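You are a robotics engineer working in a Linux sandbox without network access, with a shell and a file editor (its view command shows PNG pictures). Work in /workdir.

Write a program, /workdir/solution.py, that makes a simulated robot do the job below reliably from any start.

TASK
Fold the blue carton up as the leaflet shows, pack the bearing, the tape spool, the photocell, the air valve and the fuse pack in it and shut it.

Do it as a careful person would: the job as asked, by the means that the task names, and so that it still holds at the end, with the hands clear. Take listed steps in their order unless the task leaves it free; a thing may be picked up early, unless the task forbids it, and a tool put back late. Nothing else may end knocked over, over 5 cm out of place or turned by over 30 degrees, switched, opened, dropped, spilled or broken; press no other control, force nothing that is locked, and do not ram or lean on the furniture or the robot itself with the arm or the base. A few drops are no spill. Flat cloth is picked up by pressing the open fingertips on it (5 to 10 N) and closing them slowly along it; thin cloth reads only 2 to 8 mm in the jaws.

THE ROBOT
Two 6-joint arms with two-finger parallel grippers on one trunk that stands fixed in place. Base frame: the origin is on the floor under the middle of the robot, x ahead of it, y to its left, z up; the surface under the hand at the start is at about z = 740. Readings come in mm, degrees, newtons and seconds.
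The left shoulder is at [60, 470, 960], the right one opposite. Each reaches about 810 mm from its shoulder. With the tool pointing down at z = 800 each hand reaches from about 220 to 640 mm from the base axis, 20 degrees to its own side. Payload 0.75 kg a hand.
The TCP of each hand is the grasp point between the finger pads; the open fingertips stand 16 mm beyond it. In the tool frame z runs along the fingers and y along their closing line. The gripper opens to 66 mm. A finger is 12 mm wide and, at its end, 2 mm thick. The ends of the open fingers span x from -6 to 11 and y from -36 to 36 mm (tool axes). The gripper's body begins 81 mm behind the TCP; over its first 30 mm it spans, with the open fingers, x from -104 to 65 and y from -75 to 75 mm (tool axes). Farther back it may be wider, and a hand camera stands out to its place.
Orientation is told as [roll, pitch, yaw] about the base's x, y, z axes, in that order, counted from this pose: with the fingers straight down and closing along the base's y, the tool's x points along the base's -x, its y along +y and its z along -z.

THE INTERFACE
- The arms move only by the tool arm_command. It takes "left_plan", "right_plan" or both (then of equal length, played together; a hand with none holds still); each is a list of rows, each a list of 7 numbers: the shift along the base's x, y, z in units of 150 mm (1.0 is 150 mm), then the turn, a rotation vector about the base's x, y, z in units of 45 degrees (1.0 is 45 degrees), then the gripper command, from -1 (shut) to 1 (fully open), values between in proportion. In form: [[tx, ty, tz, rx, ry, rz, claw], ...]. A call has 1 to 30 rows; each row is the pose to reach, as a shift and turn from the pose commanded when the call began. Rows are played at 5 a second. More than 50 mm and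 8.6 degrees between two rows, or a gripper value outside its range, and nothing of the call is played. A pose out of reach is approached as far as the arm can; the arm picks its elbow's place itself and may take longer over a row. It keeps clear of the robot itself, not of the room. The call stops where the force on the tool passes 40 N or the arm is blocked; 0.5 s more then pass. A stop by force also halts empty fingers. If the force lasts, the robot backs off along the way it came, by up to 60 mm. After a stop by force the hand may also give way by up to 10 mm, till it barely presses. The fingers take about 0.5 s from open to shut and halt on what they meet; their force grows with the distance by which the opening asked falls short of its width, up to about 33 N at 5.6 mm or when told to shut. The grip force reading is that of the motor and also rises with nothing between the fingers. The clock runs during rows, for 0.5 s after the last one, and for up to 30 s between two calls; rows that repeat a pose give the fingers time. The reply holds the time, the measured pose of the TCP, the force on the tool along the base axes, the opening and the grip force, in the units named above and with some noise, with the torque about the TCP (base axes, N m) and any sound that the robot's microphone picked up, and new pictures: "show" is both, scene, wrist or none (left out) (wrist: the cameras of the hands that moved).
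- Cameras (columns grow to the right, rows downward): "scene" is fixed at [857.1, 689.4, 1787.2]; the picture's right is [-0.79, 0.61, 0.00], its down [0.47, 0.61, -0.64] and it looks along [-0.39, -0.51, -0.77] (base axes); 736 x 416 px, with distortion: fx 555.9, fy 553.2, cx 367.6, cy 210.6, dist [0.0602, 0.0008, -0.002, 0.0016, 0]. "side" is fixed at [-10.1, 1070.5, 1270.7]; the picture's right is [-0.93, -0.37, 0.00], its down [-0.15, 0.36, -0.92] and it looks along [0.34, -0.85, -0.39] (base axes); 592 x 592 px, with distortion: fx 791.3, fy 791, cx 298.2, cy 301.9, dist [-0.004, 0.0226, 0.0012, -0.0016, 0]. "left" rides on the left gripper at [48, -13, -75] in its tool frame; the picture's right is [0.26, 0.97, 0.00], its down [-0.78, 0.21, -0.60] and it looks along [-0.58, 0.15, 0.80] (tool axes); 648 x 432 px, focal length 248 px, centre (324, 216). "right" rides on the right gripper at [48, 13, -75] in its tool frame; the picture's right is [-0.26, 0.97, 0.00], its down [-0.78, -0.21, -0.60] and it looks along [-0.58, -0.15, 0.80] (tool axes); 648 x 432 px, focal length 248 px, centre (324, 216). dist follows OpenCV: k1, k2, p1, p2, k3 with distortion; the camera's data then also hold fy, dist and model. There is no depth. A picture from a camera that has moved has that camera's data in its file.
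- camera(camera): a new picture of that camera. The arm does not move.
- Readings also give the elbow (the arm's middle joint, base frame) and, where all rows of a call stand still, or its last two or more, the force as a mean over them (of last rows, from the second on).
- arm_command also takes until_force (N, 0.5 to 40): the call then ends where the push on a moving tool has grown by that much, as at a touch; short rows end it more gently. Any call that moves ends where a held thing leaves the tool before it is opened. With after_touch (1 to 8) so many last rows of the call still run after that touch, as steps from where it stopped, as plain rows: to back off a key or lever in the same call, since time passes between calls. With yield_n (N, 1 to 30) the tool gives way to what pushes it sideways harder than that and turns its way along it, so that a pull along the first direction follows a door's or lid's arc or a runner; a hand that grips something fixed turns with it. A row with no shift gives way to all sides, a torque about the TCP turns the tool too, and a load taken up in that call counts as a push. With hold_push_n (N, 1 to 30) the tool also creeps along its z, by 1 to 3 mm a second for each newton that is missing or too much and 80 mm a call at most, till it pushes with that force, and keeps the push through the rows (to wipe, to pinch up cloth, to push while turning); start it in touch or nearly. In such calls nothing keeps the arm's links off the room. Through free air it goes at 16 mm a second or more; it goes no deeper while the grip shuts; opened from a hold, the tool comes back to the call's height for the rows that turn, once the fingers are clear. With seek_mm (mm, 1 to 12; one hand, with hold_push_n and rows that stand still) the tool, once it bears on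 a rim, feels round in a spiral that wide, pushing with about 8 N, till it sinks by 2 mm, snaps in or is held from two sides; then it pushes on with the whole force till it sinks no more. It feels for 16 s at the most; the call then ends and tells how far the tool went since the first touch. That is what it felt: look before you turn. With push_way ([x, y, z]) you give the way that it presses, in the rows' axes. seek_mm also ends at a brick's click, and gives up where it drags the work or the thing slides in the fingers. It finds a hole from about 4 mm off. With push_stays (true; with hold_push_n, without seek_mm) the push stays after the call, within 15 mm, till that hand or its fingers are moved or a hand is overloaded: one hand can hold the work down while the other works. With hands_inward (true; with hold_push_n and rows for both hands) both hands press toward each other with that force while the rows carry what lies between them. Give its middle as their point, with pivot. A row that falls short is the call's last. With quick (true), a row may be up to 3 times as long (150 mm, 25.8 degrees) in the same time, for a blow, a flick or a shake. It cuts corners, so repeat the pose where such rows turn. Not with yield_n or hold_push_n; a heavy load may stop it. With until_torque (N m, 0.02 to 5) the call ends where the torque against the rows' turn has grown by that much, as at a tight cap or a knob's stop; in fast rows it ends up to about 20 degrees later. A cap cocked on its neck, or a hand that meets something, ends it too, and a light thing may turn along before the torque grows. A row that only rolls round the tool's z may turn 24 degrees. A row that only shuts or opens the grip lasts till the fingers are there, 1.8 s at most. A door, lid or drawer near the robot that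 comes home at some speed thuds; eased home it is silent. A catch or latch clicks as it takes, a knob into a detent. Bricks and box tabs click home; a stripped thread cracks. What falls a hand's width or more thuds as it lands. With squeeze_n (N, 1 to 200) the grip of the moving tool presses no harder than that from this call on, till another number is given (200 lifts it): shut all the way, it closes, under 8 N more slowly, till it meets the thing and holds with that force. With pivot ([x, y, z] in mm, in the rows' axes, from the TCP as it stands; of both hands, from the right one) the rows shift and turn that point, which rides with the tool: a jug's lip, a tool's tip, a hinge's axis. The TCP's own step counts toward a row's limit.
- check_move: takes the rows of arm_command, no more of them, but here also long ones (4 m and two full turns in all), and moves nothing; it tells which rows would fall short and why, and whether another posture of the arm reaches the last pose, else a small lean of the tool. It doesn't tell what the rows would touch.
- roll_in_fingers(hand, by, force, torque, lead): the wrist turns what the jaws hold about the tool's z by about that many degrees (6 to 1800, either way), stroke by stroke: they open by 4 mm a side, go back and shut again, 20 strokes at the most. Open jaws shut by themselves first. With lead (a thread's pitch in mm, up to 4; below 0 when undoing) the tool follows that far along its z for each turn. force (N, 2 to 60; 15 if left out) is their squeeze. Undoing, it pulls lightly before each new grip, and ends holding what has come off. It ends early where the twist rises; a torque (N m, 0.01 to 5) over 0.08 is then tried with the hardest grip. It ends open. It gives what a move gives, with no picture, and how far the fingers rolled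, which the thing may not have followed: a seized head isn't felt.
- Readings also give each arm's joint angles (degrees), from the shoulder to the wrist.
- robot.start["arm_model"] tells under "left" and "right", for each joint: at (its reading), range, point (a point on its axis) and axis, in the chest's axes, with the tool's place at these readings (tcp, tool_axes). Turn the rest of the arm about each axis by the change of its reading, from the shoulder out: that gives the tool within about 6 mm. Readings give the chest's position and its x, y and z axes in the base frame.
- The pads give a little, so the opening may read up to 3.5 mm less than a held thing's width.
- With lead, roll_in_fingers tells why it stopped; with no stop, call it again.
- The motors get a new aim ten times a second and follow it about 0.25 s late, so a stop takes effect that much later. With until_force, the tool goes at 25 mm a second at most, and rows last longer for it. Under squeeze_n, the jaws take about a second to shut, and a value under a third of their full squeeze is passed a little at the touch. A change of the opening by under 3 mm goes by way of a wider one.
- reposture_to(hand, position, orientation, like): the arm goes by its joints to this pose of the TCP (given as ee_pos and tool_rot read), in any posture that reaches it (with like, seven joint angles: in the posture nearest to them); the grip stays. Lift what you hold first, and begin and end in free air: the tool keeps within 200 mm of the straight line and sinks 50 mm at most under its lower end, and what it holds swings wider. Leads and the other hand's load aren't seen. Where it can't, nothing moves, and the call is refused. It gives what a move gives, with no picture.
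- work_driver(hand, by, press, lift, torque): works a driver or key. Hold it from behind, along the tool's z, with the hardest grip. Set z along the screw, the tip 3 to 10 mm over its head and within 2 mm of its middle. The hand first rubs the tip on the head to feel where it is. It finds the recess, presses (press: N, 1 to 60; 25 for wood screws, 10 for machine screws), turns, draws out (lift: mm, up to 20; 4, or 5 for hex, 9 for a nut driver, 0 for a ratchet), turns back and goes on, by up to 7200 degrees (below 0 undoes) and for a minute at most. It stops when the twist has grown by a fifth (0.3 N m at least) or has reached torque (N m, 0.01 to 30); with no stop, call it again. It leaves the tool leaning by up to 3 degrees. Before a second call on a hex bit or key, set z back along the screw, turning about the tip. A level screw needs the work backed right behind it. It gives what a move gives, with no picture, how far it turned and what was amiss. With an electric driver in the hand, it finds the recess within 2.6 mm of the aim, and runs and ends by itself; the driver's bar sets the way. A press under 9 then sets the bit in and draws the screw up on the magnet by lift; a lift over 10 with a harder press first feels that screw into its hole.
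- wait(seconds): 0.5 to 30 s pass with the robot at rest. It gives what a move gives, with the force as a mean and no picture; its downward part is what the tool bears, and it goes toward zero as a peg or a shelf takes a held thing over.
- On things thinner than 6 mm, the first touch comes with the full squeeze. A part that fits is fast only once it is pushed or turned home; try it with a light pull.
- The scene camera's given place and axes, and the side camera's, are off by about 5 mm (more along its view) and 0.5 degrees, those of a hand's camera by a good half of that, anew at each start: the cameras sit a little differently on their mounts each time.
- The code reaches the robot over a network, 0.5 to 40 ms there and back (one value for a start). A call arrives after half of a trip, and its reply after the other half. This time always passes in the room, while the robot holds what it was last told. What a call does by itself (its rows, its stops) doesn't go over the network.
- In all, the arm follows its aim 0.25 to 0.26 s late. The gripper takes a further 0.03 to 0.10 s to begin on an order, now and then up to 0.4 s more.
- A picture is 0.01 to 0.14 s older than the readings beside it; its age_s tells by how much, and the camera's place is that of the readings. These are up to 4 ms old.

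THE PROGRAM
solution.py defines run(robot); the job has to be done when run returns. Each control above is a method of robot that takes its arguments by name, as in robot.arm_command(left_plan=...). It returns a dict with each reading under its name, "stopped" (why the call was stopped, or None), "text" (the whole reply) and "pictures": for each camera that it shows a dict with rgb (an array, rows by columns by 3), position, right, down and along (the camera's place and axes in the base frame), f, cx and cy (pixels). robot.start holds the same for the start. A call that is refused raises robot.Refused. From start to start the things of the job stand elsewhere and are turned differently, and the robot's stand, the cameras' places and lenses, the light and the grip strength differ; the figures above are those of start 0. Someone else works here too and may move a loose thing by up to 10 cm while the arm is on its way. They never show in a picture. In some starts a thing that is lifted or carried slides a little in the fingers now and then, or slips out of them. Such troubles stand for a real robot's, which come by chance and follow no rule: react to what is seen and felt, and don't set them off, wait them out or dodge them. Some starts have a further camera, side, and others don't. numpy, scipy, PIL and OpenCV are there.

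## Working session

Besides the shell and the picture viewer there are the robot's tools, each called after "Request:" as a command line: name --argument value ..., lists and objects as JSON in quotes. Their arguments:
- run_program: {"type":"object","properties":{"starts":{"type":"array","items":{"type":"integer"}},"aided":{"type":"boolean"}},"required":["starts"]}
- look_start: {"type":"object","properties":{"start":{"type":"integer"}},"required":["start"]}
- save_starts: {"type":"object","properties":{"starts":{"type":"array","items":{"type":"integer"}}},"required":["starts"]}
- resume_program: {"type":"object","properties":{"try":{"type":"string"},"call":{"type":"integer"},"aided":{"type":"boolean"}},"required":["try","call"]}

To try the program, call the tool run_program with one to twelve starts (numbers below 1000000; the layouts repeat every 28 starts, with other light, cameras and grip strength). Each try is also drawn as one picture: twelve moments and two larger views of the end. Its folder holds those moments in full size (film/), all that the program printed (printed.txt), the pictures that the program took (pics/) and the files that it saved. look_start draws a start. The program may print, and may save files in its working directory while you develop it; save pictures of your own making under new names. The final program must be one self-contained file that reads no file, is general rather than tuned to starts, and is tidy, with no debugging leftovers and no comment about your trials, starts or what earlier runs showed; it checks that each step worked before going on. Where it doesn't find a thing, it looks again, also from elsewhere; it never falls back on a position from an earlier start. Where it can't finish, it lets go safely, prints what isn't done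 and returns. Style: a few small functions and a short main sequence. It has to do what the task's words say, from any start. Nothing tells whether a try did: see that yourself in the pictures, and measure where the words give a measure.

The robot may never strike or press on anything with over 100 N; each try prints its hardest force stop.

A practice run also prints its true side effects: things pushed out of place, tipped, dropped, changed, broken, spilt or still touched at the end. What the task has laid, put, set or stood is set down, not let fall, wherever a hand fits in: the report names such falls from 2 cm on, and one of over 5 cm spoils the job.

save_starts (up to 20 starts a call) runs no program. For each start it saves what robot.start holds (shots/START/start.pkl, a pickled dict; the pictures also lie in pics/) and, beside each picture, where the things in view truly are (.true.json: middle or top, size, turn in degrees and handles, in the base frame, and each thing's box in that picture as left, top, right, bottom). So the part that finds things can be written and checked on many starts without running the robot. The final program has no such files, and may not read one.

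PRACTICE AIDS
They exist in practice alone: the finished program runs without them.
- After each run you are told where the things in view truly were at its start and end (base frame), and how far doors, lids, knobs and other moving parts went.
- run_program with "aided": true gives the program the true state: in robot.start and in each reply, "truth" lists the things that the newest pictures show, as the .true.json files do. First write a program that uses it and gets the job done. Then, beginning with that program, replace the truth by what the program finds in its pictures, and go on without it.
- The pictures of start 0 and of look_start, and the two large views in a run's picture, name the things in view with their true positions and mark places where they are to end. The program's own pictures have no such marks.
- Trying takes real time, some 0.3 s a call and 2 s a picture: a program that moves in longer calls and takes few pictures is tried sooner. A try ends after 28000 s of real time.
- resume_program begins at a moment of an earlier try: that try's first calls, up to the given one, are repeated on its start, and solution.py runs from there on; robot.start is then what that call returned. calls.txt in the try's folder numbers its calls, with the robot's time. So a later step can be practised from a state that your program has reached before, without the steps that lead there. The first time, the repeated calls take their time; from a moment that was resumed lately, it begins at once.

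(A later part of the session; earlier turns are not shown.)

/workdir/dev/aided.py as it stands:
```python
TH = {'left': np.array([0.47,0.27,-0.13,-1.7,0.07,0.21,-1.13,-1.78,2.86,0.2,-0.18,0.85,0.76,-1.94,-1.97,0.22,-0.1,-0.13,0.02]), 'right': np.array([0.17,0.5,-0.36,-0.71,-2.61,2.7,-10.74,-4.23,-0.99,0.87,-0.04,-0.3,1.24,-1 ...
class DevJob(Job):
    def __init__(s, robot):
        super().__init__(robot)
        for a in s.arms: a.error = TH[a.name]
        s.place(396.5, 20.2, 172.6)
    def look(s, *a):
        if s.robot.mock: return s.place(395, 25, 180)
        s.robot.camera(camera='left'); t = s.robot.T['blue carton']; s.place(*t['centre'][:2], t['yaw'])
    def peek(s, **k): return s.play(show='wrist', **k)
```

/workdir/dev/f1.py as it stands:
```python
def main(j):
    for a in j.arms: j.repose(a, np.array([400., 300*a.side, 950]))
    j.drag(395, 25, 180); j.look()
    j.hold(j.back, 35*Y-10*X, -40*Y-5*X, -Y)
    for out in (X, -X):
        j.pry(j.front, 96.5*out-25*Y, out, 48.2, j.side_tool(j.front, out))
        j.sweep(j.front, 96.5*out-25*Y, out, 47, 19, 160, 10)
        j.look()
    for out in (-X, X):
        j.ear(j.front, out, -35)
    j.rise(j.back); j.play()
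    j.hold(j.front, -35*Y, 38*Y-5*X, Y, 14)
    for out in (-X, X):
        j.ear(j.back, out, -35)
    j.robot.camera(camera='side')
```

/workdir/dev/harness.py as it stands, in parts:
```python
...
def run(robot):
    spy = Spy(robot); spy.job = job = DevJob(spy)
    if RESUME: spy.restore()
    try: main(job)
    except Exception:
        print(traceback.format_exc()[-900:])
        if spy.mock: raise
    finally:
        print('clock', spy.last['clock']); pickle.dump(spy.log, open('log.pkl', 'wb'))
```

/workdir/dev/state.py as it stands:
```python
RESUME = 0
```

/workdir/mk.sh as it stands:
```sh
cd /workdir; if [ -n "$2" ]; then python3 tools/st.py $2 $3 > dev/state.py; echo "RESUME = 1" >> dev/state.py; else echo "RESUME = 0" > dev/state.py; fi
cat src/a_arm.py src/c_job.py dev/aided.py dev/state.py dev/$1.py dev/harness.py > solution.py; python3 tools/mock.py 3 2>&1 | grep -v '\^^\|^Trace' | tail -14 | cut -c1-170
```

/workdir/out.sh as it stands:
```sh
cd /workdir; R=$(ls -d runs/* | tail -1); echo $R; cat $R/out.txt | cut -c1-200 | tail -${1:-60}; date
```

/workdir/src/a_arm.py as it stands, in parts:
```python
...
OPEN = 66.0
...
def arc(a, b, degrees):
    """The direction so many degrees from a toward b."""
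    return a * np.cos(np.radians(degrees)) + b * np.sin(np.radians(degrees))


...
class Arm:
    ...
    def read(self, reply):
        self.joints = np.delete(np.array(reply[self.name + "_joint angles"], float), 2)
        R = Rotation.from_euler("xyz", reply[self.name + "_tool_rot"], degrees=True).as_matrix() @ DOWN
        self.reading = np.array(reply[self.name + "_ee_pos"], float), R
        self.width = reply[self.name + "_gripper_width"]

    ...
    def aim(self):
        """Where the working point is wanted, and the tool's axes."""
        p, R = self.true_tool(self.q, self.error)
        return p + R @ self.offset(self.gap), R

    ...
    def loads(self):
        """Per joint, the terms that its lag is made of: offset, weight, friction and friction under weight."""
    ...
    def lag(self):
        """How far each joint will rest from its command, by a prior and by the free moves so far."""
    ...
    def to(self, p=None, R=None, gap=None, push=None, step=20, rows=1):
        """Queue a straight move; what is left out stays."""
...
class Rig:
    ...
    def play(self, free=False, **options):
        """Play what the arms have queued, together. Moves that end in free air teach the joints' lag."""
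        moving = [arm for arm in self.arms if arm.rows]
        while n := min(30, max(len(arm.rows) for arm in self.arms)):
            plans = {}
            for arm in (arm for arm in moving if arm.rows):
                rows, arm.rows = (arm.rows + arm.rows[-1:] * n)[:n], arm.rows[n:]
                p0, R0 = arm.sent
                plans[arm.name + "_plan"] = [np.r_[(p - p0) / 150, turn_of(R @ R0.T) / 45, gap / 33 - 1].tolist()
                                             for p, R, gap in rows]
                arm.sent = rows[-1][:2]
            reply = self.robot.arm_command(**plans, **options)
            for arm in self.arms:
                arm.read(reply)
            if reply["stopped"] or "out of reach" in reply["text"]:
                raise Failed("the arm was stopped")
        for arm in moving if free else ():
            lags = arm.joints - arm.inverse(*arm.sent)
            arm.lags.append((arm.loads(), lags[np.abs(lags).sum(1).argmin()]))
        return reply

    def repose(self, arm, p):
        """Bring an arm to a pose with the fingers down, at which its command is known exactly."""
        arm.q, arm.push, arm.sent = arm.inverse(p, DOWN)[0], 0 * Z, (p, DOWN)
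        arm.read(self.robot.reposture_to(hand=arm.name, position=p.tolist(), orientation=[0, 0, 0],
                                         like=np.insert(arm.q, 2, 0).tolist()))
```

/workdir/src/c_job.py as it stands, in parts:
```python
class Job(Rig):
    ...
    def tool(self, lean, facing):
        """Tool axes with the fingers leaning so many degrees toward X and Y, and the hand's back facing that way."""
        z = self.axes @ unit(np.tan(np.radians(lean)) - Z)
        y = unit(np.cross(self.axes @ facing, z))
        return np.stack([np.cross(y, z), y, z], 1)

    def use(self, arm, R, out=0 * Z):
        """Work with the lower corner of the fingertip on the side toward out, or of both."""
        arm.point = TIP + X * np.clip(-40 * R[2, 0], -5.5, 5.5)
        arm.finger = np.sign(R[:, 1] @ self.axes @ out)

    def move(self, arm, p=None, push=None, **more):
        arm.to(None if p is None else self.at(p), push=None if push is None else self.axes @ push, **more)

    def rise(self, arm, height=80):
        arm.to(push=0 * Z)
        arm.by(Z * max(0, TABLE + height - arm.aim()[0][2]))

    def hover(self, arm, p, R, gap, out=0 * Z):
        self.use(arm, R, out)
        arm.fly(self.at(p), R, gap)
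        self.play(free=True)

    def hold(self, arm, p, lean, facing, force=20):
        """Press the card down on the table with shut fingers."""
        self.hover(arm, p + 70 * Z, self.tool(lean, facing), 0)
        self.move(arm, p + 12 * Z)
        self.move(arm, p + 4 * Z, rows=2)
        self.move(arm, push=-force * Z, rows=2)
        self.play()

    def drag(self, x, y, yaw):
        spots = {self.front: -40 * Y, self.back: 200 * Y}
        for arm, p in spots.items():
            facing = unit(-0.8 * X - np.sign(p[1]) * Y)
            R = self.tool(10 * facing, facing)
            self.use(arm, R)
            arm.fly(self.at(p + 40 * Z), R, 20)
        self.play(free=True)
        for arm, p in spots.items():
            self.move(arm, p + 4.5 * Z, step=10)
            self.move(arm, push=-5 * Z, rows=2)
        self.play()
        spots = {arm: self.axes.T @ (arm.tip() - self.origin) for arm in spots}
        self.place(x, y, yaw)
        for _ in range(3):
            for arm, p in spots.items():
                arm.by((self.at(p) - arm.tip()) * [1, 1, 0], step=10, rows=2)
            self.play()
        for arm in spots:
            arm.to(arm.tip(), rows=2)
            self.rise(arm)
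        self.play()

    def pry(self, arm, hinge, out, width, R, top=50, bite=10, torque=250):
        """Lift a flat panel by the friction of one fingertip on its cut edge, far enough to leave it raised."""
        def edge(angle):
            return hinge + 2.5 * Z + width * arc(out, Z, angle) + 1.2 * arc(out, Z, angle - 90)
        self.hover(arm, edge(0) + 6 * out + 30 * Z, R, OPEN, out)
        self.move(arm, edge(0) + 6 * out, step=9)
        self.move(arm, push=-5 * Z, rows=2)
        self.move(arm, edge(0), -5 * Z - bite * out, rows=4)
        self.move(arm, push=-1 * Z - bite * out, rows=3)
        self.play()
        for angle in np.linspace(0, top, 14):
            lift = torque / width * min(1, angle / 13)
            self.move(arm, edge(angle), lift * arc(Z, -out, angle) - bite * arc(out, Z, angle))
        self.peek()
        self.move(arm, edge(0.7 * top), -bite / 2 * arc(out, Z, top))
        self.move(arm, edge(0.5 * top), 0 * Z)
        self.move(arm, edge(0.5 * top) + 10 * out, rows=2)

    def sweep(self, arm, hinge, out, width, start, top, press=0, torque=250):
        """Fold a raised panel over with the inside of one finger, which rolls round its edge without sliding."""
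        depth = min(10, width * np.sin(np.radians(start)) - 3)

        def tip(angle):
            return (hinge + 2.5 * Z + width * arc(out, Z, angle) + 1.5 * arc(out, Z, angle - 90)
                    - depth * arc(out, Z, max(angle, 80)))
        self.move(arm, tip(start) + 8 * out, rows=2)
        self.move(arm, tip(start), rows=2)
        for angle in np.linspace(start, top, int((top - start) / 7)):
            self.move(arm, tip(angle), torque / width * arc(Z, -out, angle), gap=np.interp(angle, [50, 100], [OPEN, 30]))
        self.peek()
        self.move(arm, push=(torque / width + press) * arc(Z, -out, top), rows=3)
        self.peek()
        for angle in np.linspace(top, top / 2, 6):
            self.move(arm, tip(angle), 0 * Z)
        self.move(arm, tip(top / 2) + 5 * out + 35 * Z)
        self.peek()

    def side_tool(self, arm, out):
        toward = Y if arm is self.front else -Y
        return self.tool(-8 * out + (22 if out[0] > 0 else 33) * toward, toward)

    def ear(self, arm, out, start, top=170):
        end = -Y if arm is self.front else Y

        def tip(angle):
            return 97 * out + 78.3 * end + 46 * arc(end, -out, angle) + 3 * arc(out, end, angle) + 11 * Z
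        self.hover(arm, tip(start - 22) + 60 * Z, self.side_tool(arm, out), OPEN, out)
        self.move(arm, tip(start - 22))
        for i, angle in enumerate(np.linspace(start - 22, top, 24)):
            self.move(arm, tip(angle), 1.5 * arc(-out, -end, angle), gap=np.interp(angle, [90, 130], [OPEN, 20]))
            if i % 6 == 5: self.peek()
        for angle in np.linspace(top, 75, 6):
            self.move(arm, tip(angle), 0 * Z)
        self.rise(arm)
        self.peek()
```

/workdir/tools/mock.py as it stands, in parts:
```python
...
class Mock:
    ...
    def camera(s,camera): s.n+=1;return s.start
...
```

Request:
run_program --starts '[3]' --aided true

```text
start 3: the program ran to its end; ended at 37 s after 19 calls; force stops 0; side effects: kit box is still touched; picture: runs/030_start3/film.png
truly, at the start (base frame, mm): blue carton middle [396.0, 20.0, 741.0], turned 173.0 degrees; bearing middle [374.0, 360.0, 749.0], turned -137.0 degrees; blue carton inside top [396.0, 19.0, 743.0], turned 173.0 degrees; tape spool middle [529.0, 282.0, 749.0], turned 66.0 degrees; photocell middle [266.0, 235.0, 749.0], turned -103.0 degrees; air valve middle [468.0, -368.0, 750.0], turned -5.0 degrees; fuse pack middle [299.0, -407.0, 749.0], turned -82.0 degrees; blue carton right front ear middle [291.0, 142.0, 741.0], turned to -0.0 degrees (shut 90.0, open 0.0); blue carton front wall middle [410.0, 125.0, 741.0], turned to -0.0 degrees (shut 90.0, open 0.0); blue carton wall top middle [414.0, 152.0, 741.0], turned to -0.0 degrees (shut 90.0, open 0.0); blue carton inner wall middle [417.0, 179.0, 741.0], turned to 0.0 degrees (shut 90.0, open 0.0); blue carton right side middle [277.0, 36.0, 741.0], turned to 0.0 degrees (shut 90.0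, open 0.0); blue carton right lid wing middle [260.0, -173.0, 741.0], turned to 0.0 degrees (shut 90.0, open 0.0); blue carton lid middle [370.0, -184.0, 741.0], turned to 0.0 degrees (shut 90.0, open 0.0); blue carton back wall middle [383.0, -85.0, 741.0], turned to -0.0 degrees (shut 90.0, open 0.0); blue carton right back ear middle [263.0, -68.0, 741.0], turned to 0.0 degrees (shut 90.0, open 0.0)
truly, at the end (base frame, mm): blue carton middle [399.0, 25.0, 741.0], turned 174.0 degrees; bearing middle [374.0, 360.0, 749.0], turned -137.0 degrees; blue carton inside top [399.0, 23.0, 743.0], turned 174.0 degrees; tape spool middle [529.0, 282.0, 749.0], turned 66.0 degrees; photocell middle [266.0, 235.0, 749.0], turned -103.0 degrees; air valve middle [468.0, -368.0, 750.0], turned -5.0 degrees; fuse pack middle [299.0, -407.0, 749.0], turned -82.0 degrees; blue carton left side middle [519.0, 13.0, 742.0], turned to 0.1 degrees (shut 90.0, open 0.0); blue carton back wall middle [389.0, -81.0, 742.0], turned to 0.1 degrees (shut 90.0, open 0.0); blue carton left front ear middle [529.0, 120.0, 742.0], turned to 0.0 degrees (shut 90.0, open 0.0); blue carton right side middle [279.0, 36.0, 741.0], turned to 0.1 degrees (shut 90.0, open 0.0); blue carton left back ear middle [509.0, -92.0, 742.0], turned to 0.1 degrees (shut 90.0, open 0.0); blue carton front wall middle [409.0, 130.0, 742.0], turned to 0.1 degrees (shut 90.0, open 0.0); blue carton right back ear middle [269.0, -68.0, 742.0], turned to 0.1 degrees (shut 90.0, open 0.0); blue carton wall top middle [412.0, 157.0, 742.0], turned to -0.0 degrees (shut 90.0, open 0.0); blue carton lid middle [379.0, -181.0, 742.0], turned to -0.2 degrees (shut 90.0, open 0.0)
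truly, parts that move: blue carton right front ear turns from 90 (shut) to 0 (open) degrees: -0 at the start, -0 to -0 on the way, 0 at the end; blue carton front wall turns from 90 (shut) to 0 (open) degrees: -0 at the start, -0 to 0.2 on the way, 0.1 at the end; blue carton wall top turns from 90 (shut) to 0 (open) degrees: -0 at the start, -0 to -0 on the way, -0 at the end; blue carton inner wall turns from 90 (shut) to 0 (open) degrees: 0 at the start, 0 to 0 on the way, -0 at the end; blue carton right side turns from 90 (shut) to 0 (open) degrees: 0 at the start, 0 to 0.2 on the way, 0.1 at the end; blue carton right lid wing turns from 90 (shut) to 0 (open) degrees: 0 at the start, 0 to 0 on the way, 0 at the end; blue carton lid turns from 90 (shut) to 0 (open) degrees: 0 at the start, -0.2 to 0 on the way, -0.2 at the end; blue carton back wall turns from 90 (shut) to 0 (open) degrees: -0 at the start, -0 to 0.1 on the way, 0.1 at the end
```

```bash
cd /workdir; sh out.sh
```

```text
runs/030_start3
3 drag r 0,200,37 e 0,-0,-3 F -0,0,2 w20/0 l -1,-40,39 e -1,0,-1 F 6,-5,2 w20/0
4 drag r 2,201,2 e 2,1,-2 F -2,-3,4 w20/0 l 2,-39,4 e 2,1,-0 F -2,0,11 w20/0
5 drag r 4,201,2 e 4,1,-2 F 8,6,6 w20/1 l -0,-40,4 e 0,-0,-0 F -6,7,-0 w20/1
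6 drag r 1,200,2 e 4,-0,-2 F 7,3,3 w20/1 l -0,-40,4 e -2,-1,-0 F -7,7,0 w20/1
7 drag r 1,201,2 e 3,-1,-2 F -4,-4,-1 w20/1 l 0,-40,4 e -3,-2,-0 F -3,2,-0 w20/0
8 drag r 1,200,79 e 0,-0,-1 F 0,1,-5 w20/0 l -0,-42,78 e -0,-2,-2 F -0,0,-4 w20/0
9 look [395, 25, 742, 175, 0]
10 hover r -11,34,72 e -1,-1,2 F 5,7,3 w0/26
11 hold r -8,35,3 e 2,0,-1 F 3,6,24 w0/26
12 hover l 150,-25,30 e -0,-0,-2 F -6,5,-4 w66/0
13 pry l 141,-27,1 e -4,-2,0 F 9,-3,4 w66/0
14 pry l 105,-38,38 e -23,-13,-1 F 1,1,-5 w66/0 [399, 25, 741, 174, 0]
15 sweep l 61,-31,12 e -2,-6,-5 F 5,-4,3 w30/0
16 sweep l 56,-39,4 e -6,-14,-12 F 3,-2,4 w30/0
17 sweep l 111,-25,73 e 1,0,-0 F -3,3,-3 w30/0
19 hover l -151,-25,29 e -0,0,-2 F 14,-7,1 w66/0
ution.py", line 345, in main
    j.pry(j.front, 96.5*out-25*Y, out, 48.2, j.side_tool(j.front, out))
    ~~~~~^^^^^^^^^^^^^^^^^^^^^^^^^^^^^^^^^^^^^^^^^^^^^^^^^^^^^^^^^^^^^^
  File "solution.py", line 279, in pry
    self.move(arm, edge(0) + 6 * out, step=9)
    ~~~~~~~~~^^^^^^^^^^^^^^^^^^^^^^^^^^^^^^^^
  File "solution.py", line 232, in move
    arm.to(None if p is None else self.at(p), push=None if push is None else self.axes @ push, **more)
    ~~~~~~^^^^^^^^^^^^^^^^^^^^^^^^^^^^^^^^^^^^^^^^^^^^^^^^^^^^^^^^^^^^^^^^^^^^^^^^^^^^^^^^^^^^^^^^^^^^
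  File "solution.py", line 158, in to
    self.queue(self.solve(p0 + (p - p0) * k, turn(spin * k) @ R0, g, self.q), g, push0 + (push - push0) * k)
               ~~~~~~~~~~^^^^^^^^^^^^^^^^^^^^^^^^^^^^^^^^^^^^^^^^^^^^^^^^^^^
  File "solution.py", line 116, in solve
    raise Failed("beyond a joint's range")
<run_path>.Failed: beyond a joint's range

clock 36.7
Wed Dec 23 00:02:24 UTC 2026
```

```bash
cd /workdir; python3 - <<'E'
s=open('src/c_job.py').read()
a=s.index('    def pry(');b=s.index('    def sweep(')
s=s[:a]+'''    def local(self, p):
        return self.axes.T @ (p - self.origin)

    def shove(self, arm, p, push, rows=1, **more):
        """Move with a push on the card, which the other hand, holding it, meets."""
        self.move(arm, p, push, rows=rows, **more)
        holder = self.arms[arm is self.arms[0]]
        self.move(holder, push=push * [-0.7, -0.7, 0] + holder.push * Z, rows=max(1, len(arm.rows) - len(holder.rows)))

    def pry(self, arm, hinge, out, width, R, top=50, bite=11, torque=250):
        """Lift a flat panel by the friction of one fingertip on its cut edge, far enough to leave it raised."""
        edge = hinge + width * out + Z
        self.hover(arm, edge + 6 * out + 30 * Z, R, OPEN, out)
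        self.move(arm, edge + 6 * out, step=9)
        self.move(arm, push=-8 * Z, rows=2)
        self.play()
        edge[2] = self.local(arm.tip())[2]
        self.shove(arm, edge, -3 * Z - bite * out, rows=5)
        self.shove(arm, edge, -1 * Z - bite * out, rows=2)
        self.peek()
        edge = self.local(arm.tip())

        def tip(angle):
            return edge + width * (arc(out, Z, angle) - out)
        for i, angle in enumerate(np.linspace(0, top, 14)):
            lift = torque / width * min(1, angle / 13)
            self.shove(arm, tip(angle), lift * arc(Z, -out, angle) - bite * arc(out, Z, angle))
            if i in (0, 4): self.peek()
        self.peek()
        self.shove(arm, tip(0.7 * top), -bite / 2 * arc(out, Z, top))
        self.shove(arm, tip(0.5 * top), 0 * Z)
        self.shove(arm, tip(0.5 * top) + 10 * out, 0 * Z, rows=2)

'''+s[b:]
s=s.replace("self.move(arm, push=-5 * Z, rows=2)\n        self.play()\n        spots = {arm: self.axes.T @ (arm.tip() - self.origin) for arm in spots}","self.move(arm, push=-12 * Z, rows=2)\n        self.play()\n        spots = {arm: self.local(arm.tip()) for arm in spots}\n        for arm in spots:\n            arm.to(arm.tip(), push=-5 * Z)")
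s=s.replace("else 33)","else 40)")
s=s.replace("self.move(arm, tip(start) + 8 * out, rows=2)\n        self.move(arm, tip(start), rows=2)","self.shove(arm, tip(start) + 8 * out, 0 * Z, rows=2)\n        self.shove(arm, tip(start), 0 * Z, rows=2)")
s=s.replace("self.move(arm, tip(angle), torque / width","self.shove(arm, tip(angle), torque / width").replace("np.linspace(top, top / 2, 6):\n            self.move(","np.linspace(top, top / 2, 6):\n            self.shove(")
open('src/c_job.py','w').write(s)
E
sed -i 's/35\*Y-10\*X, -40\*Y-5\*X/25*Y-10*X, -42*Y+8*X/' dev/f1.py; sh mk.sh f1
```

```text
ok 56 calls 106 s
((9, 'hands'), (0, (6, 6))) ((10, 'hands'), (0, (6, 6))) ((23, 'hands'), (4, (6, 6))) ((24, 'hands'), (5, (6, 6)))
((25, 'hands'), (6, (6, 6)))
```

Request:
run_program --starts '[3]' --aided true

```text
start 3: the program ran to its end; ended at 110 s after 59 calls; force stops 0; side effects: kit box is still touched; picture: runs/031_start3/film.png
truly, at the start (base frame, mm): blue carton middle [396.0, 20.0, 741.0], turned 173.0 degrees; bearing middle [374.0, 360.0, 749.0], turned -137.0 degrees; blue carton inside top [396.0, 19.0, 743.0], turned 173.0 degrees; tape spool middle [529.0, 282.0, 749.0], turned 66.0 degrees; photocell middle [266.0, 235.0, 749.0], turned -103.0 degrees; air valve middle [468.0, -368.0, 750.0], turned -5.0 degrees; fuse pack middle [299.0, -407.0, 749.0], turned -82.0 degrees; blue carton right front ear middle [291.0, 142.0, 741.0], turned to -0.0 degrees (shut 90.0, open 0.0); blue carton front wall middle [410.0, 125.0, 741.0], turned to -0.0 degrees (shut 90.0, open 0.0); blue carton wall top middle [414.0, 152.0, 741.0], turned to -0.0 degrees (shut 90.0, open 0.0); blue carton inner wall middle [417.0, 179.0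, 741.0], turned to 0.0 degrees (shut 90.0, open 0.0); blue carton right side middle [277.0, 36.0, 741.0], turned to 0.0 degrees (shut 90.0, open 0.0); blue carton right lid wing middle [260.0, -173.0, 741.0], turned to 0.0 degrees (shut 90.0, open 0.0); blue carton lid middle [370.0, -184.0, 741.0], turned to 0.0 degrees (shut 90.0, open 0.0); blue carton back wall middle [383.0, -85.0, 741.0], turned to -0.0 degrees (shut 90.0, open 0.0); blue carton right back ear middle [263.0, -68.0, 741.0], turned to 0.0 degrees (shut 90.0, open 0.0)
truly, at the end (base frame, mm): blue carton middle [404.0, 25.0, 741.0], turned 177.0 degrees; bearing middle [374.0, 360.0, 749.0], turned -137.0 degrees; blue carton inside top [404.0, 23.0, 743.0], turned 177.0 degrees; tape spool middle [529.0, 282.0, 749.0], turned 66.0 degrees; photocell middle [266.0, 235.0, 749.0], turned -103.0 degrees; air valve middle [468.0, -368.0, 750.0], turned -5.0 degrees; fuse pack middle [299.0, -407.0, 749.0], turned -82.0 degrees; blue carton front wall middle [409.0, 131.0, 742.0], turned to 0.1 degrees (shut 90.0, open 0.0); blue carton right back ear middle [316.0, -50.0, 776.0], turned to 89.4 degrees (shut 90.0, open 0.0); blue carton left front ear middle [482.0, 102.0, 772.0], turned to 85.4 degrees (shut 90.0, open 0.0); blue carton right front ear middle [325.0, 107.0, 777.0], turned to 90.0 degrees (shut 90.0, open 0.0); blue carton wall top middle [410.0, 158.0, 742.0], turned to -0.0 degrees (shut 90.0, open 0.0); blue carton left side middle [506.0, 20.0, 765.0], turned to 75.4 degrees (shut 90.0, open 0.0); blue carton back wall middle [399.0, -81.0, 742.0], turned to 0.1 degrees (shut 90.0, open 0.0); blue carton right side middle [296.0, 30.0, 763.0], turned to 60.7 degrees (shut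 90.0, open 0.0); blue carton inner wall middle [411.0, 185.0, 742.0], turned to -0.0 degrees (shut 90.0, open 0.0)
truly, parts that move: blue carton right front ear turns from 90 (shut) to 0 (open) degrees: -0 at the start, -31 to 172 on the way, 90 at the end; blue carton front wall turns from 90 (shut) to 0 (open) degrees: -0 at the start, -0 to 0.2 on the way, 0.1 at the end; blue carton wall top turns from 90 (shut) to 0 (open) degrees: -0 at the start, -0 to -0 on the way, -0 at the end; blue carton inner wall turns from 90 (shut) to 0 (open) degrees: 0 at the start, 0 to 0 on the way, -0 at the end; blue carton right side turns from 90 (shut) to 0 (open) degrees: 0 at the start, 0 to 148.2 on the way, 60.7 at the end; blue carton right lid wing turns from 90 (shut) to 0 (open) degrees: 0 at the start, 0 to 0.2 on the way, 0.2 at the end; blue carton lid turns from 90 (shut) to 0 (open) degrees: 0 at the start, -0.1 to 0 on the way, -0.1 at the end; blue carton back wall turns from 90 (shut) to 0 (open) degrees: -0 at the start, -0 to 0.2 on the way, 0.1 at the end
```

```bash
cd /workdir; sh out.sh 70
```

```text
runs/031_start3
3 drag r 0,200,37 e 0,-0,-3 F -0,0,2 w20/0 l -1,-40,39 e -1,0,-1 F 6,-5,2 w20/0
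4 drag r 1,202,2 e 1,2,-2 F -2,-3,13 w20/0 l 2,-40,4 e 2,0,-1 F 1,-2,16 w20/0
5 drag r 7,199,2 e 5,-3,0 F 10,6,9 w20/1 l 0,-41,4 e -1,-2,0 F -6,6,-1 w20/1
6 drag r 0,201,2 e 4,-3,0 F 6,3,5 w20/1 l 4,-38,4 e 1,-0,0 F 5,-7,3 w20/0
7 drag r -0,201,2 e 3,-4,-0 F -6,-7,-0 w20/0 l 4,-38,4 e 4,1,0 F 7,-8,10 w20/0
8 drag r -0,201,79 e -0,-0,-1 F 1,-0,-4 w20/0 l 4,-39,77 e -0,-1,-3 F -1,1,-4 w20/0
9 look [400, 25, 742, 177, 0]
10 hover r -39,47,66 e -29,22,-4 F 2,14,-1 w0/26
11 hold r -1,19,3 e 9,-6,-1 F 3,5,21 w0/26
12 hover l 152,-25,29 e 1,-0,-2 F -4,6,-5 w66/0
13 pry l 152,-26,1 e 1,-1,0 F 2,-8,20 w66/0
14 pry r -1,19,3 e 9,-6,-1 F -5,5,22 w0/26 l 142,-28,1 e -2,-3,0 F 13,-6,3 w66/0 [401, 26, 741, 177, 0]
15 pry r -2,19,3 e 8,-6,-1 F -5,5,22 w0/26 l 142,-27,1 e -0,0,-0 F 7,2,0 w66/0
16 pry r -2,19,3 e 8,-6,-1 F -4,6,20 w0/26 l 140,-28,13 e -0,-1,-1 F 9,3,-8 w66/0 [402, 26, 741, 177, 0] rs=14
17 pry r -2,19,3 e 8,-6,-1 F -4,3,20 w0/26 l 100,-43,37 e -25,-15,-1 F 0,0,-4 w66/0 rs=8
18 sweep r -5,20,3 e 5,-5,-1 F -5,-2,18 w0/25 l 67,-25,21 e 5,0,4 F 12,-12,20 w31/4 [405, 25, 741, 176, 0] rs=142 rfe=-13 rbe=-13
19 sweep l 65,-25,19 e 3,0,2 F 13,-8,22 w31/3 [405, 25, 741, 177, 0] rs=148 rfe=-31 rbe=-31
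20 sweep r -5,19,3 e 5,-6,-1 F -2,-1,19 w0/26 l 110,-26,72 e 1,-1,-1 F -2,2,-5 w30/0 rs=78 rfe=-15 rbe=-15
22 hover l -150,-25,30 e 1,0,-1 F 13,-5,3 w66/0
23 pry l -150,-25,1 e 1,0,-0 F 5,-5,14 w65/0
24 pry r 0,19,3 e 5,-6,-1 F 8,-0,18 w0/26 l -145,-26,1 e -0,-1,0 F -10,-1,-3 w66/0
25 pry r 0,19,3 e 5,-6,-1 F 6,-0,19 w0/26 l -145,-26,2 e 0,-0,0 F -12,1,-3 w66/0
26 pry r 1,19,3 e 6,-6,-1 F 8,2,18 w0/26 l -143,-26,12 e 0,-1,-2 F -21,5,-7 w66/0 ls=12
27 pry r 0,19,3 e 5,-7,-1 F 7,2,19 w0/26 l -88,2,21 e 40,28,-17 F -11,7,-4 w66/0 ls=15
28 sweep r 1,19,3 e 6,-6,-1 F -1,-2,17 w0/26 l -69,-23,26 e -6,2,9 F -7,3,12 w30/2 [404, 25, 741, 177, 0] ls=142 lfe=-13 lbe=-13
29 sweep l -74,-33,18 e -12,-8,1 F -6,-2,18 w31/4 ls=146 lfe=-27 lbe=-27
30 sweep r 1,19,3 e 6,-6,-1 F -2,-3,18 w0/26 l -109,-26,73 e 1,-1,-1 F -1,1,-5 w30/0 ls=78 lfe=-10 lbe=-10
32 hover l -138,-101,70 e -0,-0,-1 F -11,4,-4 w66/0
33 ear l -105,-122,11 e 2,1,0 F -9,5,-5 w66/0 lfe=-4
34 ear l -61,-108,12 e 2,2,1 F -8,2,-5 w66/0 lfe=65 ls=81
35 ear l -50,-64,11 e 2,0,0 F 7,-4,3 w42/0 lfe=119 ls=77
36 ear l -86,-36,11 e -0,-2,-0 F 6,-3,3 w20/0 lfe=167 ls=62
37 ear l -55,-96,80 e -2,-3,0 F 1,0,-5 w20/0 lfe=86 ls=63 lbe=-8
38 hover l 137,-102,70 e -0,-2,-1 F -4,5,-4 w66/0
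39 ear l 104,-127,11 e -2,-3,-0 F 4,-4,2 w66/0 rfe=-4
40 ear l 64,-111,10 e 1,-1,-1 F 7,-5,2 w66/0 rfe=59
41 ear l 55,-64,11 e 2,1,-0 F 3,-4,2 w42/0 rfe=128 rs=72
42 ear l 82,-36,12 e -4,-2,1 F -7,5,-4 w19/0 [404, 26, 741, 177, 0] rfe=172 rs=69 rbe=-13
43 ear l 52,-95,80 e -2,-2,0 F 1,0,-4 w20/0 rfe=90
44 main r 6,18,80 e 12,-7,-0 F -0,-0,-5 w0/26
45 hover l 2,-35,69 e 2,-0,-1 F 6,-4,3 w0/26
46 hold l -0,-35,4 e -0,-0,-0 F 1,-4,17 w0/26
47 hover r -136,97,75 e 1,-3,4 F 8,5,2 w66/0
48 ear r -96,114,9 e 10,-9,-2 F -11,-5,-5 w66/0 [404, 25, 741, 177, 0] lbe=12 ls=74
49 ear r -48,97,10 e 15,-12,-1 F -7,-5,-6 w66/0 lbe=82 ls=80
50 ear r -29,44,20 e 24,-21,9 F 10,7,6 w41/0 lbe=96 ls=67
51 ear r -90,35,15 e -4,2,4 F 10,8,3 w20/0 ls=63 lbe=49
52 ear r -48,88,80 e 5,-5,-0 F -0,-0,-5 w20/0 lbe=37 ls=75
53 hover r 148,97,69 e 11,-4,-2 F -5,-8,-3 w65/0
54 ear r 104,124,13 e -2,0,2 F 5,4,1 w65/0 rbe=-2 rs=74
55 ear r 61,107,14 e -1,-2,3 F 5,7,2 w65/0 rbe=68 rs=82
56 ear r 61,57,16 e 8,-8,5 F 5,8,3 w42/0 rbe=141 rs=74
57 ear r 90,29,13 e 4,-5,2 F -6,-6,-4 w20/0 rs=60 rbe=172
58 ear r 55,91,81 e 2,-2,1 F -0,0,-4 w20/0 rbe=89
clock 110.3
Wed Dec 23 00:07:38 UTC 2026
```

```bash
cd /workdir; python3 - <<'E'
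s=open('src/c_job.py').read()
s=s.replace("top=50, bite=11","top=50, bite=15").replace("            if i in (0, 4): self.peek()\n","").replace("min(10, width","min(7, width").replace("            if i % 6 == 5: self.peek()\n","        self.peek()\n")
s+='''
    def park(self, arm):
        self.rise(arm, 100)
        toward = Y if arm is self.front else -Y
        self.hover(arm, 130 * Z - 190 * toward, self.tool(10 * toward, toward), OPEN)

    def roll(self, arm):
        def tip(wall, roll):
            inner = wall + roll
            return (-81.6 * Y + 2.5 * Z + 48 * arc(-Y, Z, wall) + 6.7 * arc(-Y, Z, wall + roll / 2) + 46.4 * arc(-Y, Z, inner)
                    + np.interp(inner, [100, 220], [5, 1.5]) * arc(-Y, Z, inner - 90) - 11 * arc(-Y, Z, max(inner, 85)))
        self.pry(arm, -81.6 * Y, -Y, 101.1, self.tool(12 * Y - 10 * X, -X), 50, 10, 310)
        self.shove(arm, -200 * Y + 45 * Z, 0 * Z)
        self.play()
        self.hover(arm, tip(15, 0) - 12 * Y, self.tool(22 * Y - 10 * X, -X), 0, Y)
        for wall, roll in np.linspace((15, 0), (80, 20), 9):
            self.shove(arm, tip(wall, roll), 3 * arc(Z, Y, wall + roll))
        self.peek()
        for roll in range(30, 181, 10):
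            wall = np.interp(roll, [20, 60, 180], [80, 87, 90])
            p = tip(wall, roll)
            self.shove(arm, p, 8 * arc(Z, Y, min(180, wall + roll + 25)) * (roll < 165),
                       R=self.tool(np.interp(roll, [30, 130], [22, 0]) * Y - 10 * X, -X), gap=p[1] + 83 + (180 - roll) / 15)
            if roll in (60, 90, 120, 140, 160, 180): self.peek()
        self.shove(arm, None, 0 * Z, gap=0, rows=2)
        self.peek()
        self.use(arm, arm.aim()[1])
        arm.to(gap=40, rows=3)
        self.peek()
        self.rise(arm)
        self.peek()
'''
open('src/c_job.py','w').write(s)
s=open('src/a_arm.py').read()
s=s.replace("""            arm.lags.append((arm.loads(), lags[np.abs(lags).sum(1).argmin()]))
""","""            arm.lags += [(arm.loads(), lag) for lag in lags if np.abs(lag - arm.lag()).max() < 1]
""")
open('src/a_arm.py','w').write(s)
E
sed -i 's/395, 25, 180/395, 10, 180/' dev/aided.py
cat > dev/f1.py <<'E'
def main(j):
    F, B = j.front, j.back
    for a in j.arms: j.repose(a, np.array([400., 300*a.side, 950]))
    j.drag(395, 10, 180); j.look(); j.park(B)
    j.hold(F, -10*Y-10*X, 42*Y+8*X, Y)
    for out in (X, -X):
        j.pry(B, 96.5*out+40*Y, out, 48.2, j.side_tool(B, out))
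        j.sweep(B, 96.5*out+40*Y, out, 47, 15, 168, 17)
        j.look()
    for out in (-X, X):
        j.ear(B, out, -45)
    j.park(F)
    j.hold(B, 40*Y, -40*Y, -Y)
    for out in (-X, X):
        j.ear(F, out, -45)
    j.look()
    j.robot.camera(camera='side')
    j.roll(F)
    j.robot.camera(camera='side')
E
sh mk.sh f1
```

```text
ok 59 calls 130 s
((22, 'hands'), (0, (0, 1))) ((23, 'hands'), (1, (6, 6)))
```

```bash
cd /workdir; sed -i 's/    if RESUME: spy.restore()/    if RESUME: spy.restore()\n    if spy.mock: STIFFNESS[:] *= 1000/' dev/harness.py; sh mk.sh f1
```

```text
ok 58 calls 128 s
((19, 'hands'), (12, (6, 6)))
```

Request:
run_program --starts '[3]' --aided true

```text
start 3: the program ran to its end; ended at 73 s after 33 calls; force stops 1, the hardest at 40 N; side effects: none; picture: runs/032_start3/film.png
truly, at the start (base frame, mm): blue carton middle [396.0, 20.0, 741.0], turned 173.0 degrees; bearing middle [374.0, 360.0, 749.0], turned -137.0 degrees; blue carton inside top [396.0, 19.0, 743.0], turned 173.0 degrees; tape spool middle [529.0, 282.0, 749.0], turned 66.0 degrees; photocell middle [266.0, 235.0, 749.0], turned -103.0 degrees; air valve middle [468.0, -368.0, 750.0], turned -5.0 degrees; fuse pack middle [299.0, -407.0, 749.0], turned -82.0 degrees; blue carton right front ear middle [291.0, 142.0, 741.0], turned to -0.0 degrees (shut 90.0, open 0.0); blue carton front wall middle [410.0, 125.0, 741.0], turned to -0.0 degrees (shut 90.0, open 0.0); blue carton wall top middle [414.0, 152.0, 741.0], turned to -0.0 degrees (shut 90.0, open 0.0); blue carton inner wall middle [417.0, 179.0, 741.0], turned to 0.0 degrees (shut 90.0, open 0.0); blue carton right side middle [277.0, 36.0, 741.0], turned to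 0.0 degrees (shut 90.0, open 0.0); blue carton right lid wing middle [260.0, -173.0, 741.0], turned to 0.0 degrees (shut 90.0, open 0.0); blue carton lid middle [370.0, -184.0, 741.0], turned to 0.0 degrees (shut 90.0, open 0.0); blue carton back wall middle [383.0, -85.0, 741.0], turned to -0.0 degrees (shut 90.0, open 0.0); blue carton right back ear middle [263.0, -68.0, 741.0], turned to 0.0 degrees (shut 90.0, open 0.0)
truly, at the end (base frame, mm): blue carton middle [430.0, 21.0, 741.0], turned -168.0 degrees; bearing middle [374.0, 360.0, 749.0], turned -137.0 degrees; blue carton inside top [431.0, 20.0, 743.0], turned -168.0 degrees; tape spool middle [529.0, 282.0, 749.0], turned 66.0 degrees; photocell middle [266.0, 235.0, 749.0], turned -103.0 degrees; air valve middle [468.0, -368.0, 750.0], turned -5.0 degrees; fuse pack middle [299.0, -407.0, 749.0], turned -82.0 degrees; blue carton right back ear middle [334.0, -106.0, 746.0], turned to -0.5 degrees (shut 90.0, open 0.0); blue carton front wall middle [409.0, 125.0, 742.0], turned to 0.1 degrees (shut 90.0, open 0.0); blue carton right side middle [313.0, -3.0, 747.0], turned to 12.4 degrees (shut 90.0, open 0.0); blue carton left side middle [536.0, 43.0, 763.0], turned to 62.4 degrees (shut 90.0, open 0.0); blue carton right lid wing middle [365.0, -206.0, 742.0], turned to 0.2 degrees (shut 90.0, open 0.0); blue carton wall top middle [403.0, 152.0, 742.0], turned to -0.0 degrees (shut 90.0, open 0.0); blue carton back wall middle [452.0, -82.0, 742.0], turned to 0.0 degrees (shut 90.0, open 0.0); blue carton left back ear middle [528.0, -39.0, 775.0], turned to 88.0 degrees (shut 90.0, open 0.0); blue carton left front ear middle [517.0, 149.0, 761.0], turned to -7.4 degrees (shut 90.0, open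 0.0)
truly, parts that move: blue carton right front ear turns from 90 (shut) to 0 (open) degrees: -0 at the start, -0 to -0 on the way, 0 at the end; blue carton front wall turns from 90 (shut) to 0 (open) degrees: -0 at the start, -0 to 0.1 on the way, 0.1 at the end; blue carton wall top turns from 90 (shut) to 0 (open) degrees: -0 at the start, -0 to -0 on the way, -0 at the end; blue carton inner wall turns from 90 (shut) to 0 (open) degrees: 0 at the start, 0 to 0 on the way, -0 at the end; blue carton right side turns from 90 (shut) to 0 (open) degrees: 0 at the start, 0 to 41.6 on the way, 12.4 at the end; blue carton right lid wing turns from 90 (shut) to 0 (open) degrees: 0 at the start, 0 to 0.2 on the way, 0.2 at the end; blue carton lid turns from 90 (shut) to 0 (open) degrees: 0 at the start, -0.2 to 0 on the way, -0.2 at the end; blue carton back wall turns from 90 (shut) to 0 (open) degrees: -0 at the start, -0 to 0.2 on the way, 0 at the end
```

```bash
cd /workdir; sh out.sh 70
```

```text
runs/032_start3
3 drag r 0,200,37 e 0,-0,-3 F -0,0,2 w20/0 l -1,-40,39 e -1,0,-1 F 6,-5,2 w20/0
4 drag r 1,202,2 e 1,2,-2 F -2,-3,13 w20/0 l 2,-40,4 e 2,0,-1 F 1,-2,16 w20/0
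5 drag r 9,195,2 e 7,-6,-0 F 10,4,8 w20/1 l -5,-47,4 e -7,-7,0 F 3,-5,6 w20/0
6 drag r -0,202,2 e 6,-5,-0 F 6,2,4 w20/0 l -4,-42,4 e -12,-9,0 F 3,-9,9 w20/0
7 drag r -1,204,2 e 3,-3,-0 F -4,-4,6 w20/0 l 0,-39,4 e -13,-9,0 F -7,2,2 w19/0
8 drag r -2,204,79 e -0,-0,-1 F -0,1,-6 w20/0 l 1,-41,77 e 1,-1,-3 F -0,1,-5 w20/0
9 look [399, 12, 742, 177, 0]
10 hover r 1,189,130 e 1,-1,0 F -0,-0,-4 w66/0
11 hover l -9,-10,68 e 1,-0,-2 F -0,1,2 w0/25
12 hold l -9,-10,3 e 1,0,-1 F 6,-5,22 w0/26
13 hover r 150,40,33 e -0,0,2 F -1,-1,2 w66/0
14 pry r 150,41,0 e -0,1,-1 F -1,-1,11 w66/0
15 pry r 143,41,0 e -2,1,0 F 17,8,6 w66/0 l -10,-10,3 e 0,0,-1 F -2,-7,27 w0/26 [400, 11, 741, 177, 0]
16 pry r 129,44,32 e 4,3,-5 F 15,3,1 w66/0 l -11,-9,3 e -1,1,-1 F -10,0,22 w0/26 [401, 10, 741, 178, 0] rs=42
17 sweep r 57,47,6 e -1,7,-7 F 4,5,2 w31/0 l -11,-9,3 e -1,1,-1 F -1,1,21 w0/25 rs=17
18 sweep r 56,47,3 e -2,7,-10 F 6,4,18 w31/1
19 sweep r 107,41,77 e 0,1,-0 F 1,-0,-5 w31/0 l -11,-9,3 e -1,1,-1 F 3,-1,21 w0/26
21 hover r -151,41,31 e -1,1,-0 F 13,8,3 w66/0
22 pry r -149,41,1 e 2,1,-0 F 12,9,15 w64/0
23 pry r -144,41,0 e 1,1,-0 F -23,-5,-2 w66/1 l -9,-11,3 e -1,1,-1 F 13,-1,21 w0/26
24 pry r -127,43,37 e -0,2,-1 F -20,-4,4 w66/1 l -8,-10,3 e -0,1,-1 F 14,-3,23 w0/25 [400, 10, 741, 177, 0] ls=49
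25 sweep r -73,46,22 e -16,6,9 F -6,0,12 w31/1 l -8,-10,3 e -0,1,-1 F -2,-1,24 w0/26 ls=139 lbe=-9 lfe=-9
26 sweep r -72,46,19 e -14,6,7 F -9,-2,24 w31/2 ls=145 lbe=-22 lfe=-22
27 sweep r -107,40,75 e 1,0,-2 F -1,-0,-4 w30/0 l -8,-10,3 e -0,1,-1 F 2,-2,21 w0/26 ls=77 lbe=-8 lfe=-9
29 hover r -142,93,70 e -1,-0,-1 F -11,-7,-4 w66/0
30 ear r -87,34,10 e -1,1,-1 F 1,1,2 w20/0 lbe=169 ls=61
31 ear r -53,94,80 e -0,1,0 F -1,-1,-5 w20/0 lbe=88 ls=62
32 hover r 140,94,70 e -0,1,-1 F -5,-8,-3 w66/0
33 ear r 92,115,-0 e 6,82,-11 F -4,-6,-5 w66/0 [430, 21, 741, -168, 0] rs=12
33    !! stops so far: 1, the hardest at 40 N
33    !! stopped in row 17 (left hand): the force on the tool passed its limit at 40 N (the readings are from after the stop); the commanded pose is now the measured one
Traceback (most recent call last):
  File "solution.py", line 451, in run
    try: main(job)
         ~~~~^^^^^
  File "solution.py", line 397, in main
    j.ear(B, out, -45)
    ~~~~~^^^^^^^^^^^^^
  File "solution.py", line 340, in ear
    self.peek()
    ~~~~~~~~~^^
  File "solution.py", line 385, in peek
    def peek(s, **k): return s.play(show='wrist', **k)
                             ~~~~~~^^^^^^^^^^^^^^^^^^^
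  File "solution.py", line 195, in play
    raise Failed("the arm was stopped")
<run_path>.Failed: the arm was stopped

clock 73.3
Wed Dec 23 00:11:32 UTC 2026
```

```bash
cd /workdir; python3 - <<'E'
s=open('src/c_job.py').read()
a=s.index('    def sweep(');b=s.index('    def side_tool(')
s=s[:a]+'''    def sweep(self, arm, hinge, out, width, start, top, press=0, torque=250):
        """Fold a raised panel over with the inside of one finger, which rolls round its edge without sliding."""
        def tip(angle):
            return (hinge + 2.5 * Z + width * arc(out, Z, angle) + 1.5 * arc(out, Z, angle - 90)
                    - np.interp(angle, [60, 90], [6, 4]) * arc(out, Z, max(angle, 80)))
        self.shove(arm, tip(start) + 8 * out, 0 * Z, rows=2)
        self.shove(arm, tip(start), -10 * out, rows=3)
        for i, angle in enumerate(np.linspace(start, top, int((top - start) / 7))):
            push = torque / width * arc(Z, -out, angle) - np.interp(angle, [40, 80, 110], [10, -3, 0]) * arc(out, Z, angle)
            self.shove(arm, tip(angle), push, gap=np.interp(angle, [50, 100], [OPEN, 30]))
            if i in (6, 12): self.peek()
        self.peek()
        self.move(arm, push=(torque / width + press) * arc(Z, -out, top), rows=3)
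        self.peek()
        for angle in np.linspace(top, top / 2, 6):
            self.shove(arm, tip(angle), 0 * Z)
        self.move(arm, tip(top / 2) + 5 * out + 30 * Z)
        self.peek()

    def erect(self, arm, out):
        self.hover(arm, 135 * out - 30 * Y + 70 * Z, self.side_tool(arm, out), OPEN, out)
        self.move(arm, 135 * out - 30 * Y + 34 * Z)
        self.move(arm, 98 * out - 30 * Y + 36 * Z, -2 * out, step=10)
        self.peek()
        self.move(arm, 120 * out - 30 * Y + 40 * Z, 0 * Z)
        self.rise(arm)
        self.peek()

'''+s[b:]
open('src/c_job.py','w').write(s)
E
cat > dev/f2.py <<'E'
def main(j):
    F, B = j.front, j.back
    for out in (X, -X):
        j.pry(B, 96.5*out+40*Y, out, 48.2, j.side_tool(B, out))
        j.sweep(B, 96.5*out+40*Y, out, 47, 15, 168, 17)
        j.look()
    for out in (-X, X):
        j.ear(B, out, -45, 165)
    j.park(F)
    j.hold(B, 40*Y, -40*Y, -Y)
    for out in (-X, X):
        j.ear(F, out, -45, 162)
        j.erect(F, out)
    j.look()
    j.robot.camera(camera='side')
    j.roll(F)
    j.robot.camera(camera='side')
E
sh mk.sh f2 032 12
```

```text
ok 69 calls 124 s
((22, 'hands'), (3, (6, 6)))
```

Request:
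resume_program --try "032_start3" --call 12 --aided true

```text
start 3: the program ran to its end; ended at 148 s after 60 calls; force stops 0; side effects: kit box is still touched; picture: runs/033_start3/film.png
truly, at the start (base frame, mm): blue carton middle [396.0, 20.0, 741.0], turned 173.0 degrees; bearing middle [374.0, 360.0, 749.0], turned -137.0 degrees; blue carton inside top [396.0, 19.0, 743.0], turned 173.0 degrees; tape spool middle [529.0, 282.0, 749.0], turned 66.0 degrees; photocell middle [266.0, 235.0, 749.0], turned -103.0 degrees; air valve middle [468.0, -368.0, 750.0], turned -5.0 degrees; fuse pack middle [299.0, -407.0, 749.0], turned -82.0 degrees; blue carton right front ear middle [291.0, 142.0, 741.0], turned to -0.0 degrees (shut 90.0, open 0.0); blue carton front wall middle [410.0, 125.0, 741.0], turned to -0.0 degrees (shut 90.0, open 0.0); blue carton wall top middle [414.0, 152.0, 741.0], turned to -0.0 degrees (shut 90.0, open 0.0); blue carton inner wall middle [417.0, 179.0, 741.0], turned to 0.0 degrees (shut 90.0, open 0.0); blue carton right side middle [277.0, 36.0, 741.0], turned to 0.0 degrees (shut 90.0, open 0.0); blue carton right lid wing middle [260.0, -173.0, 741.0], turned to 0.0 degrees (shut 90.0, open 0.0); blue carton lid middle [370.0, -184.0, 741.0], turned to 0.0 degrees (shut 90.0, open 0.0); blue carton back wall middle [383.0, -85.0, 741.0], turned to -0.0 degrees (shut 90.0, open 0.0); blue carton right back ear middle [263.0, -68.0, 741.0], turned to 0.0 degrees (shut 90.0, open 0.0)
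truly, at the end (base frame, mm): blue carton middle [403.0, 13.0, 741.0], turned 177.0 degrees; bearing middle [374.0, 360.0, 749.0], turned -137.0 degrees; blue carton inside top [403.0, 11.0, 743.0], turned 177.0 degrees; tape spool middle [529.0, 282.0, 749.0], turned 66.0 degrees; photocell middle [266.0, 235.0, 749.0], turned -103.0 degrees; air valve middle [468.0, -368.0, 750.0], turned -5.0 degrees; fuse pack middle [299.0, -407.0, 749.0], turned -82.0 degrees; blue carton back wall middle [398.0, -93.0, 742.0], turned to 0.2 degrees (shut 90.0, open 0.0); blue carton right back ear middle [328.0, -62.0, 768.0], turned to 90.4 degrees (shut 90.0, open 0.0); blue carton left back ear middle [474.0, -71.0, 770.0], turned to 84.2 degrees (shut 90.0, open 0.0); blue carton left front ear middle [480.0, 92.0, 771.0], turned to 82.3 degrees (shut 90.0, open 0.0); blue carton front wall middle [408.0, 118.0, 744.0], turned to 6.0 degrees (shut 90.0, open 0.0); blue carton right front ear middle [337.0, 96.0, 768.0], turned to 87.1 degrees (shut 90.0, open 0.0); blue carton right side middle [304.0, 17.0, 766.0], turned to 84.6 degrees (shut 90.0, open 0.0); blue carton left side middle [504.0, 8.0, 765.0], turned to 78.3 degrees (shut 90.0, open 0.0); blue carton wall top middle [409.0, 146.0, 747.0], turned to -1.5 degrees (shut 90.0, open 0.0)
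truly, parts that move: blue carton right front ear turns from 90 (shut) to 0 (open) degrees: -0 at the start, -78.8 to 169.8 on the way, 87.1 at the end; blue carton front wall turns from 90 (shut) to 0 (open) degrees: -0 at the start, -0 to 6 on the way, 6 at the end; blue carton wall top turns from 90 (shut) to 0 (open) degrees: -0 at the start, -1.6 to -0 on the way, -1.5 at the end; blue carton inner wall turns from 90 (shut) to 0 (open) degrees: 0 at the start, -1.4 to 0 on the way, -1.4 at the end; blue carton right side turns from 90 (shut) to 0 (open) degrees: 0 at the start, 0 to 161.5 on the way, 84.6 at the end; blue carton right lid wing turns from 90 (shut) to 0 (open) degrees: 0 at the start, 0 to 0.1 on the way, 0.1 at the end; blue carton lid turns from 90 (shut) to 0 (open) degrees: 0 at the start, -0.1 to 0 on the way, -0.1 at the end; blue carton back wall turns from 90 (shut) to 0 (open) degrees: -0 at the start, -0 to 0.2 on the way, 0.2 at the end
```

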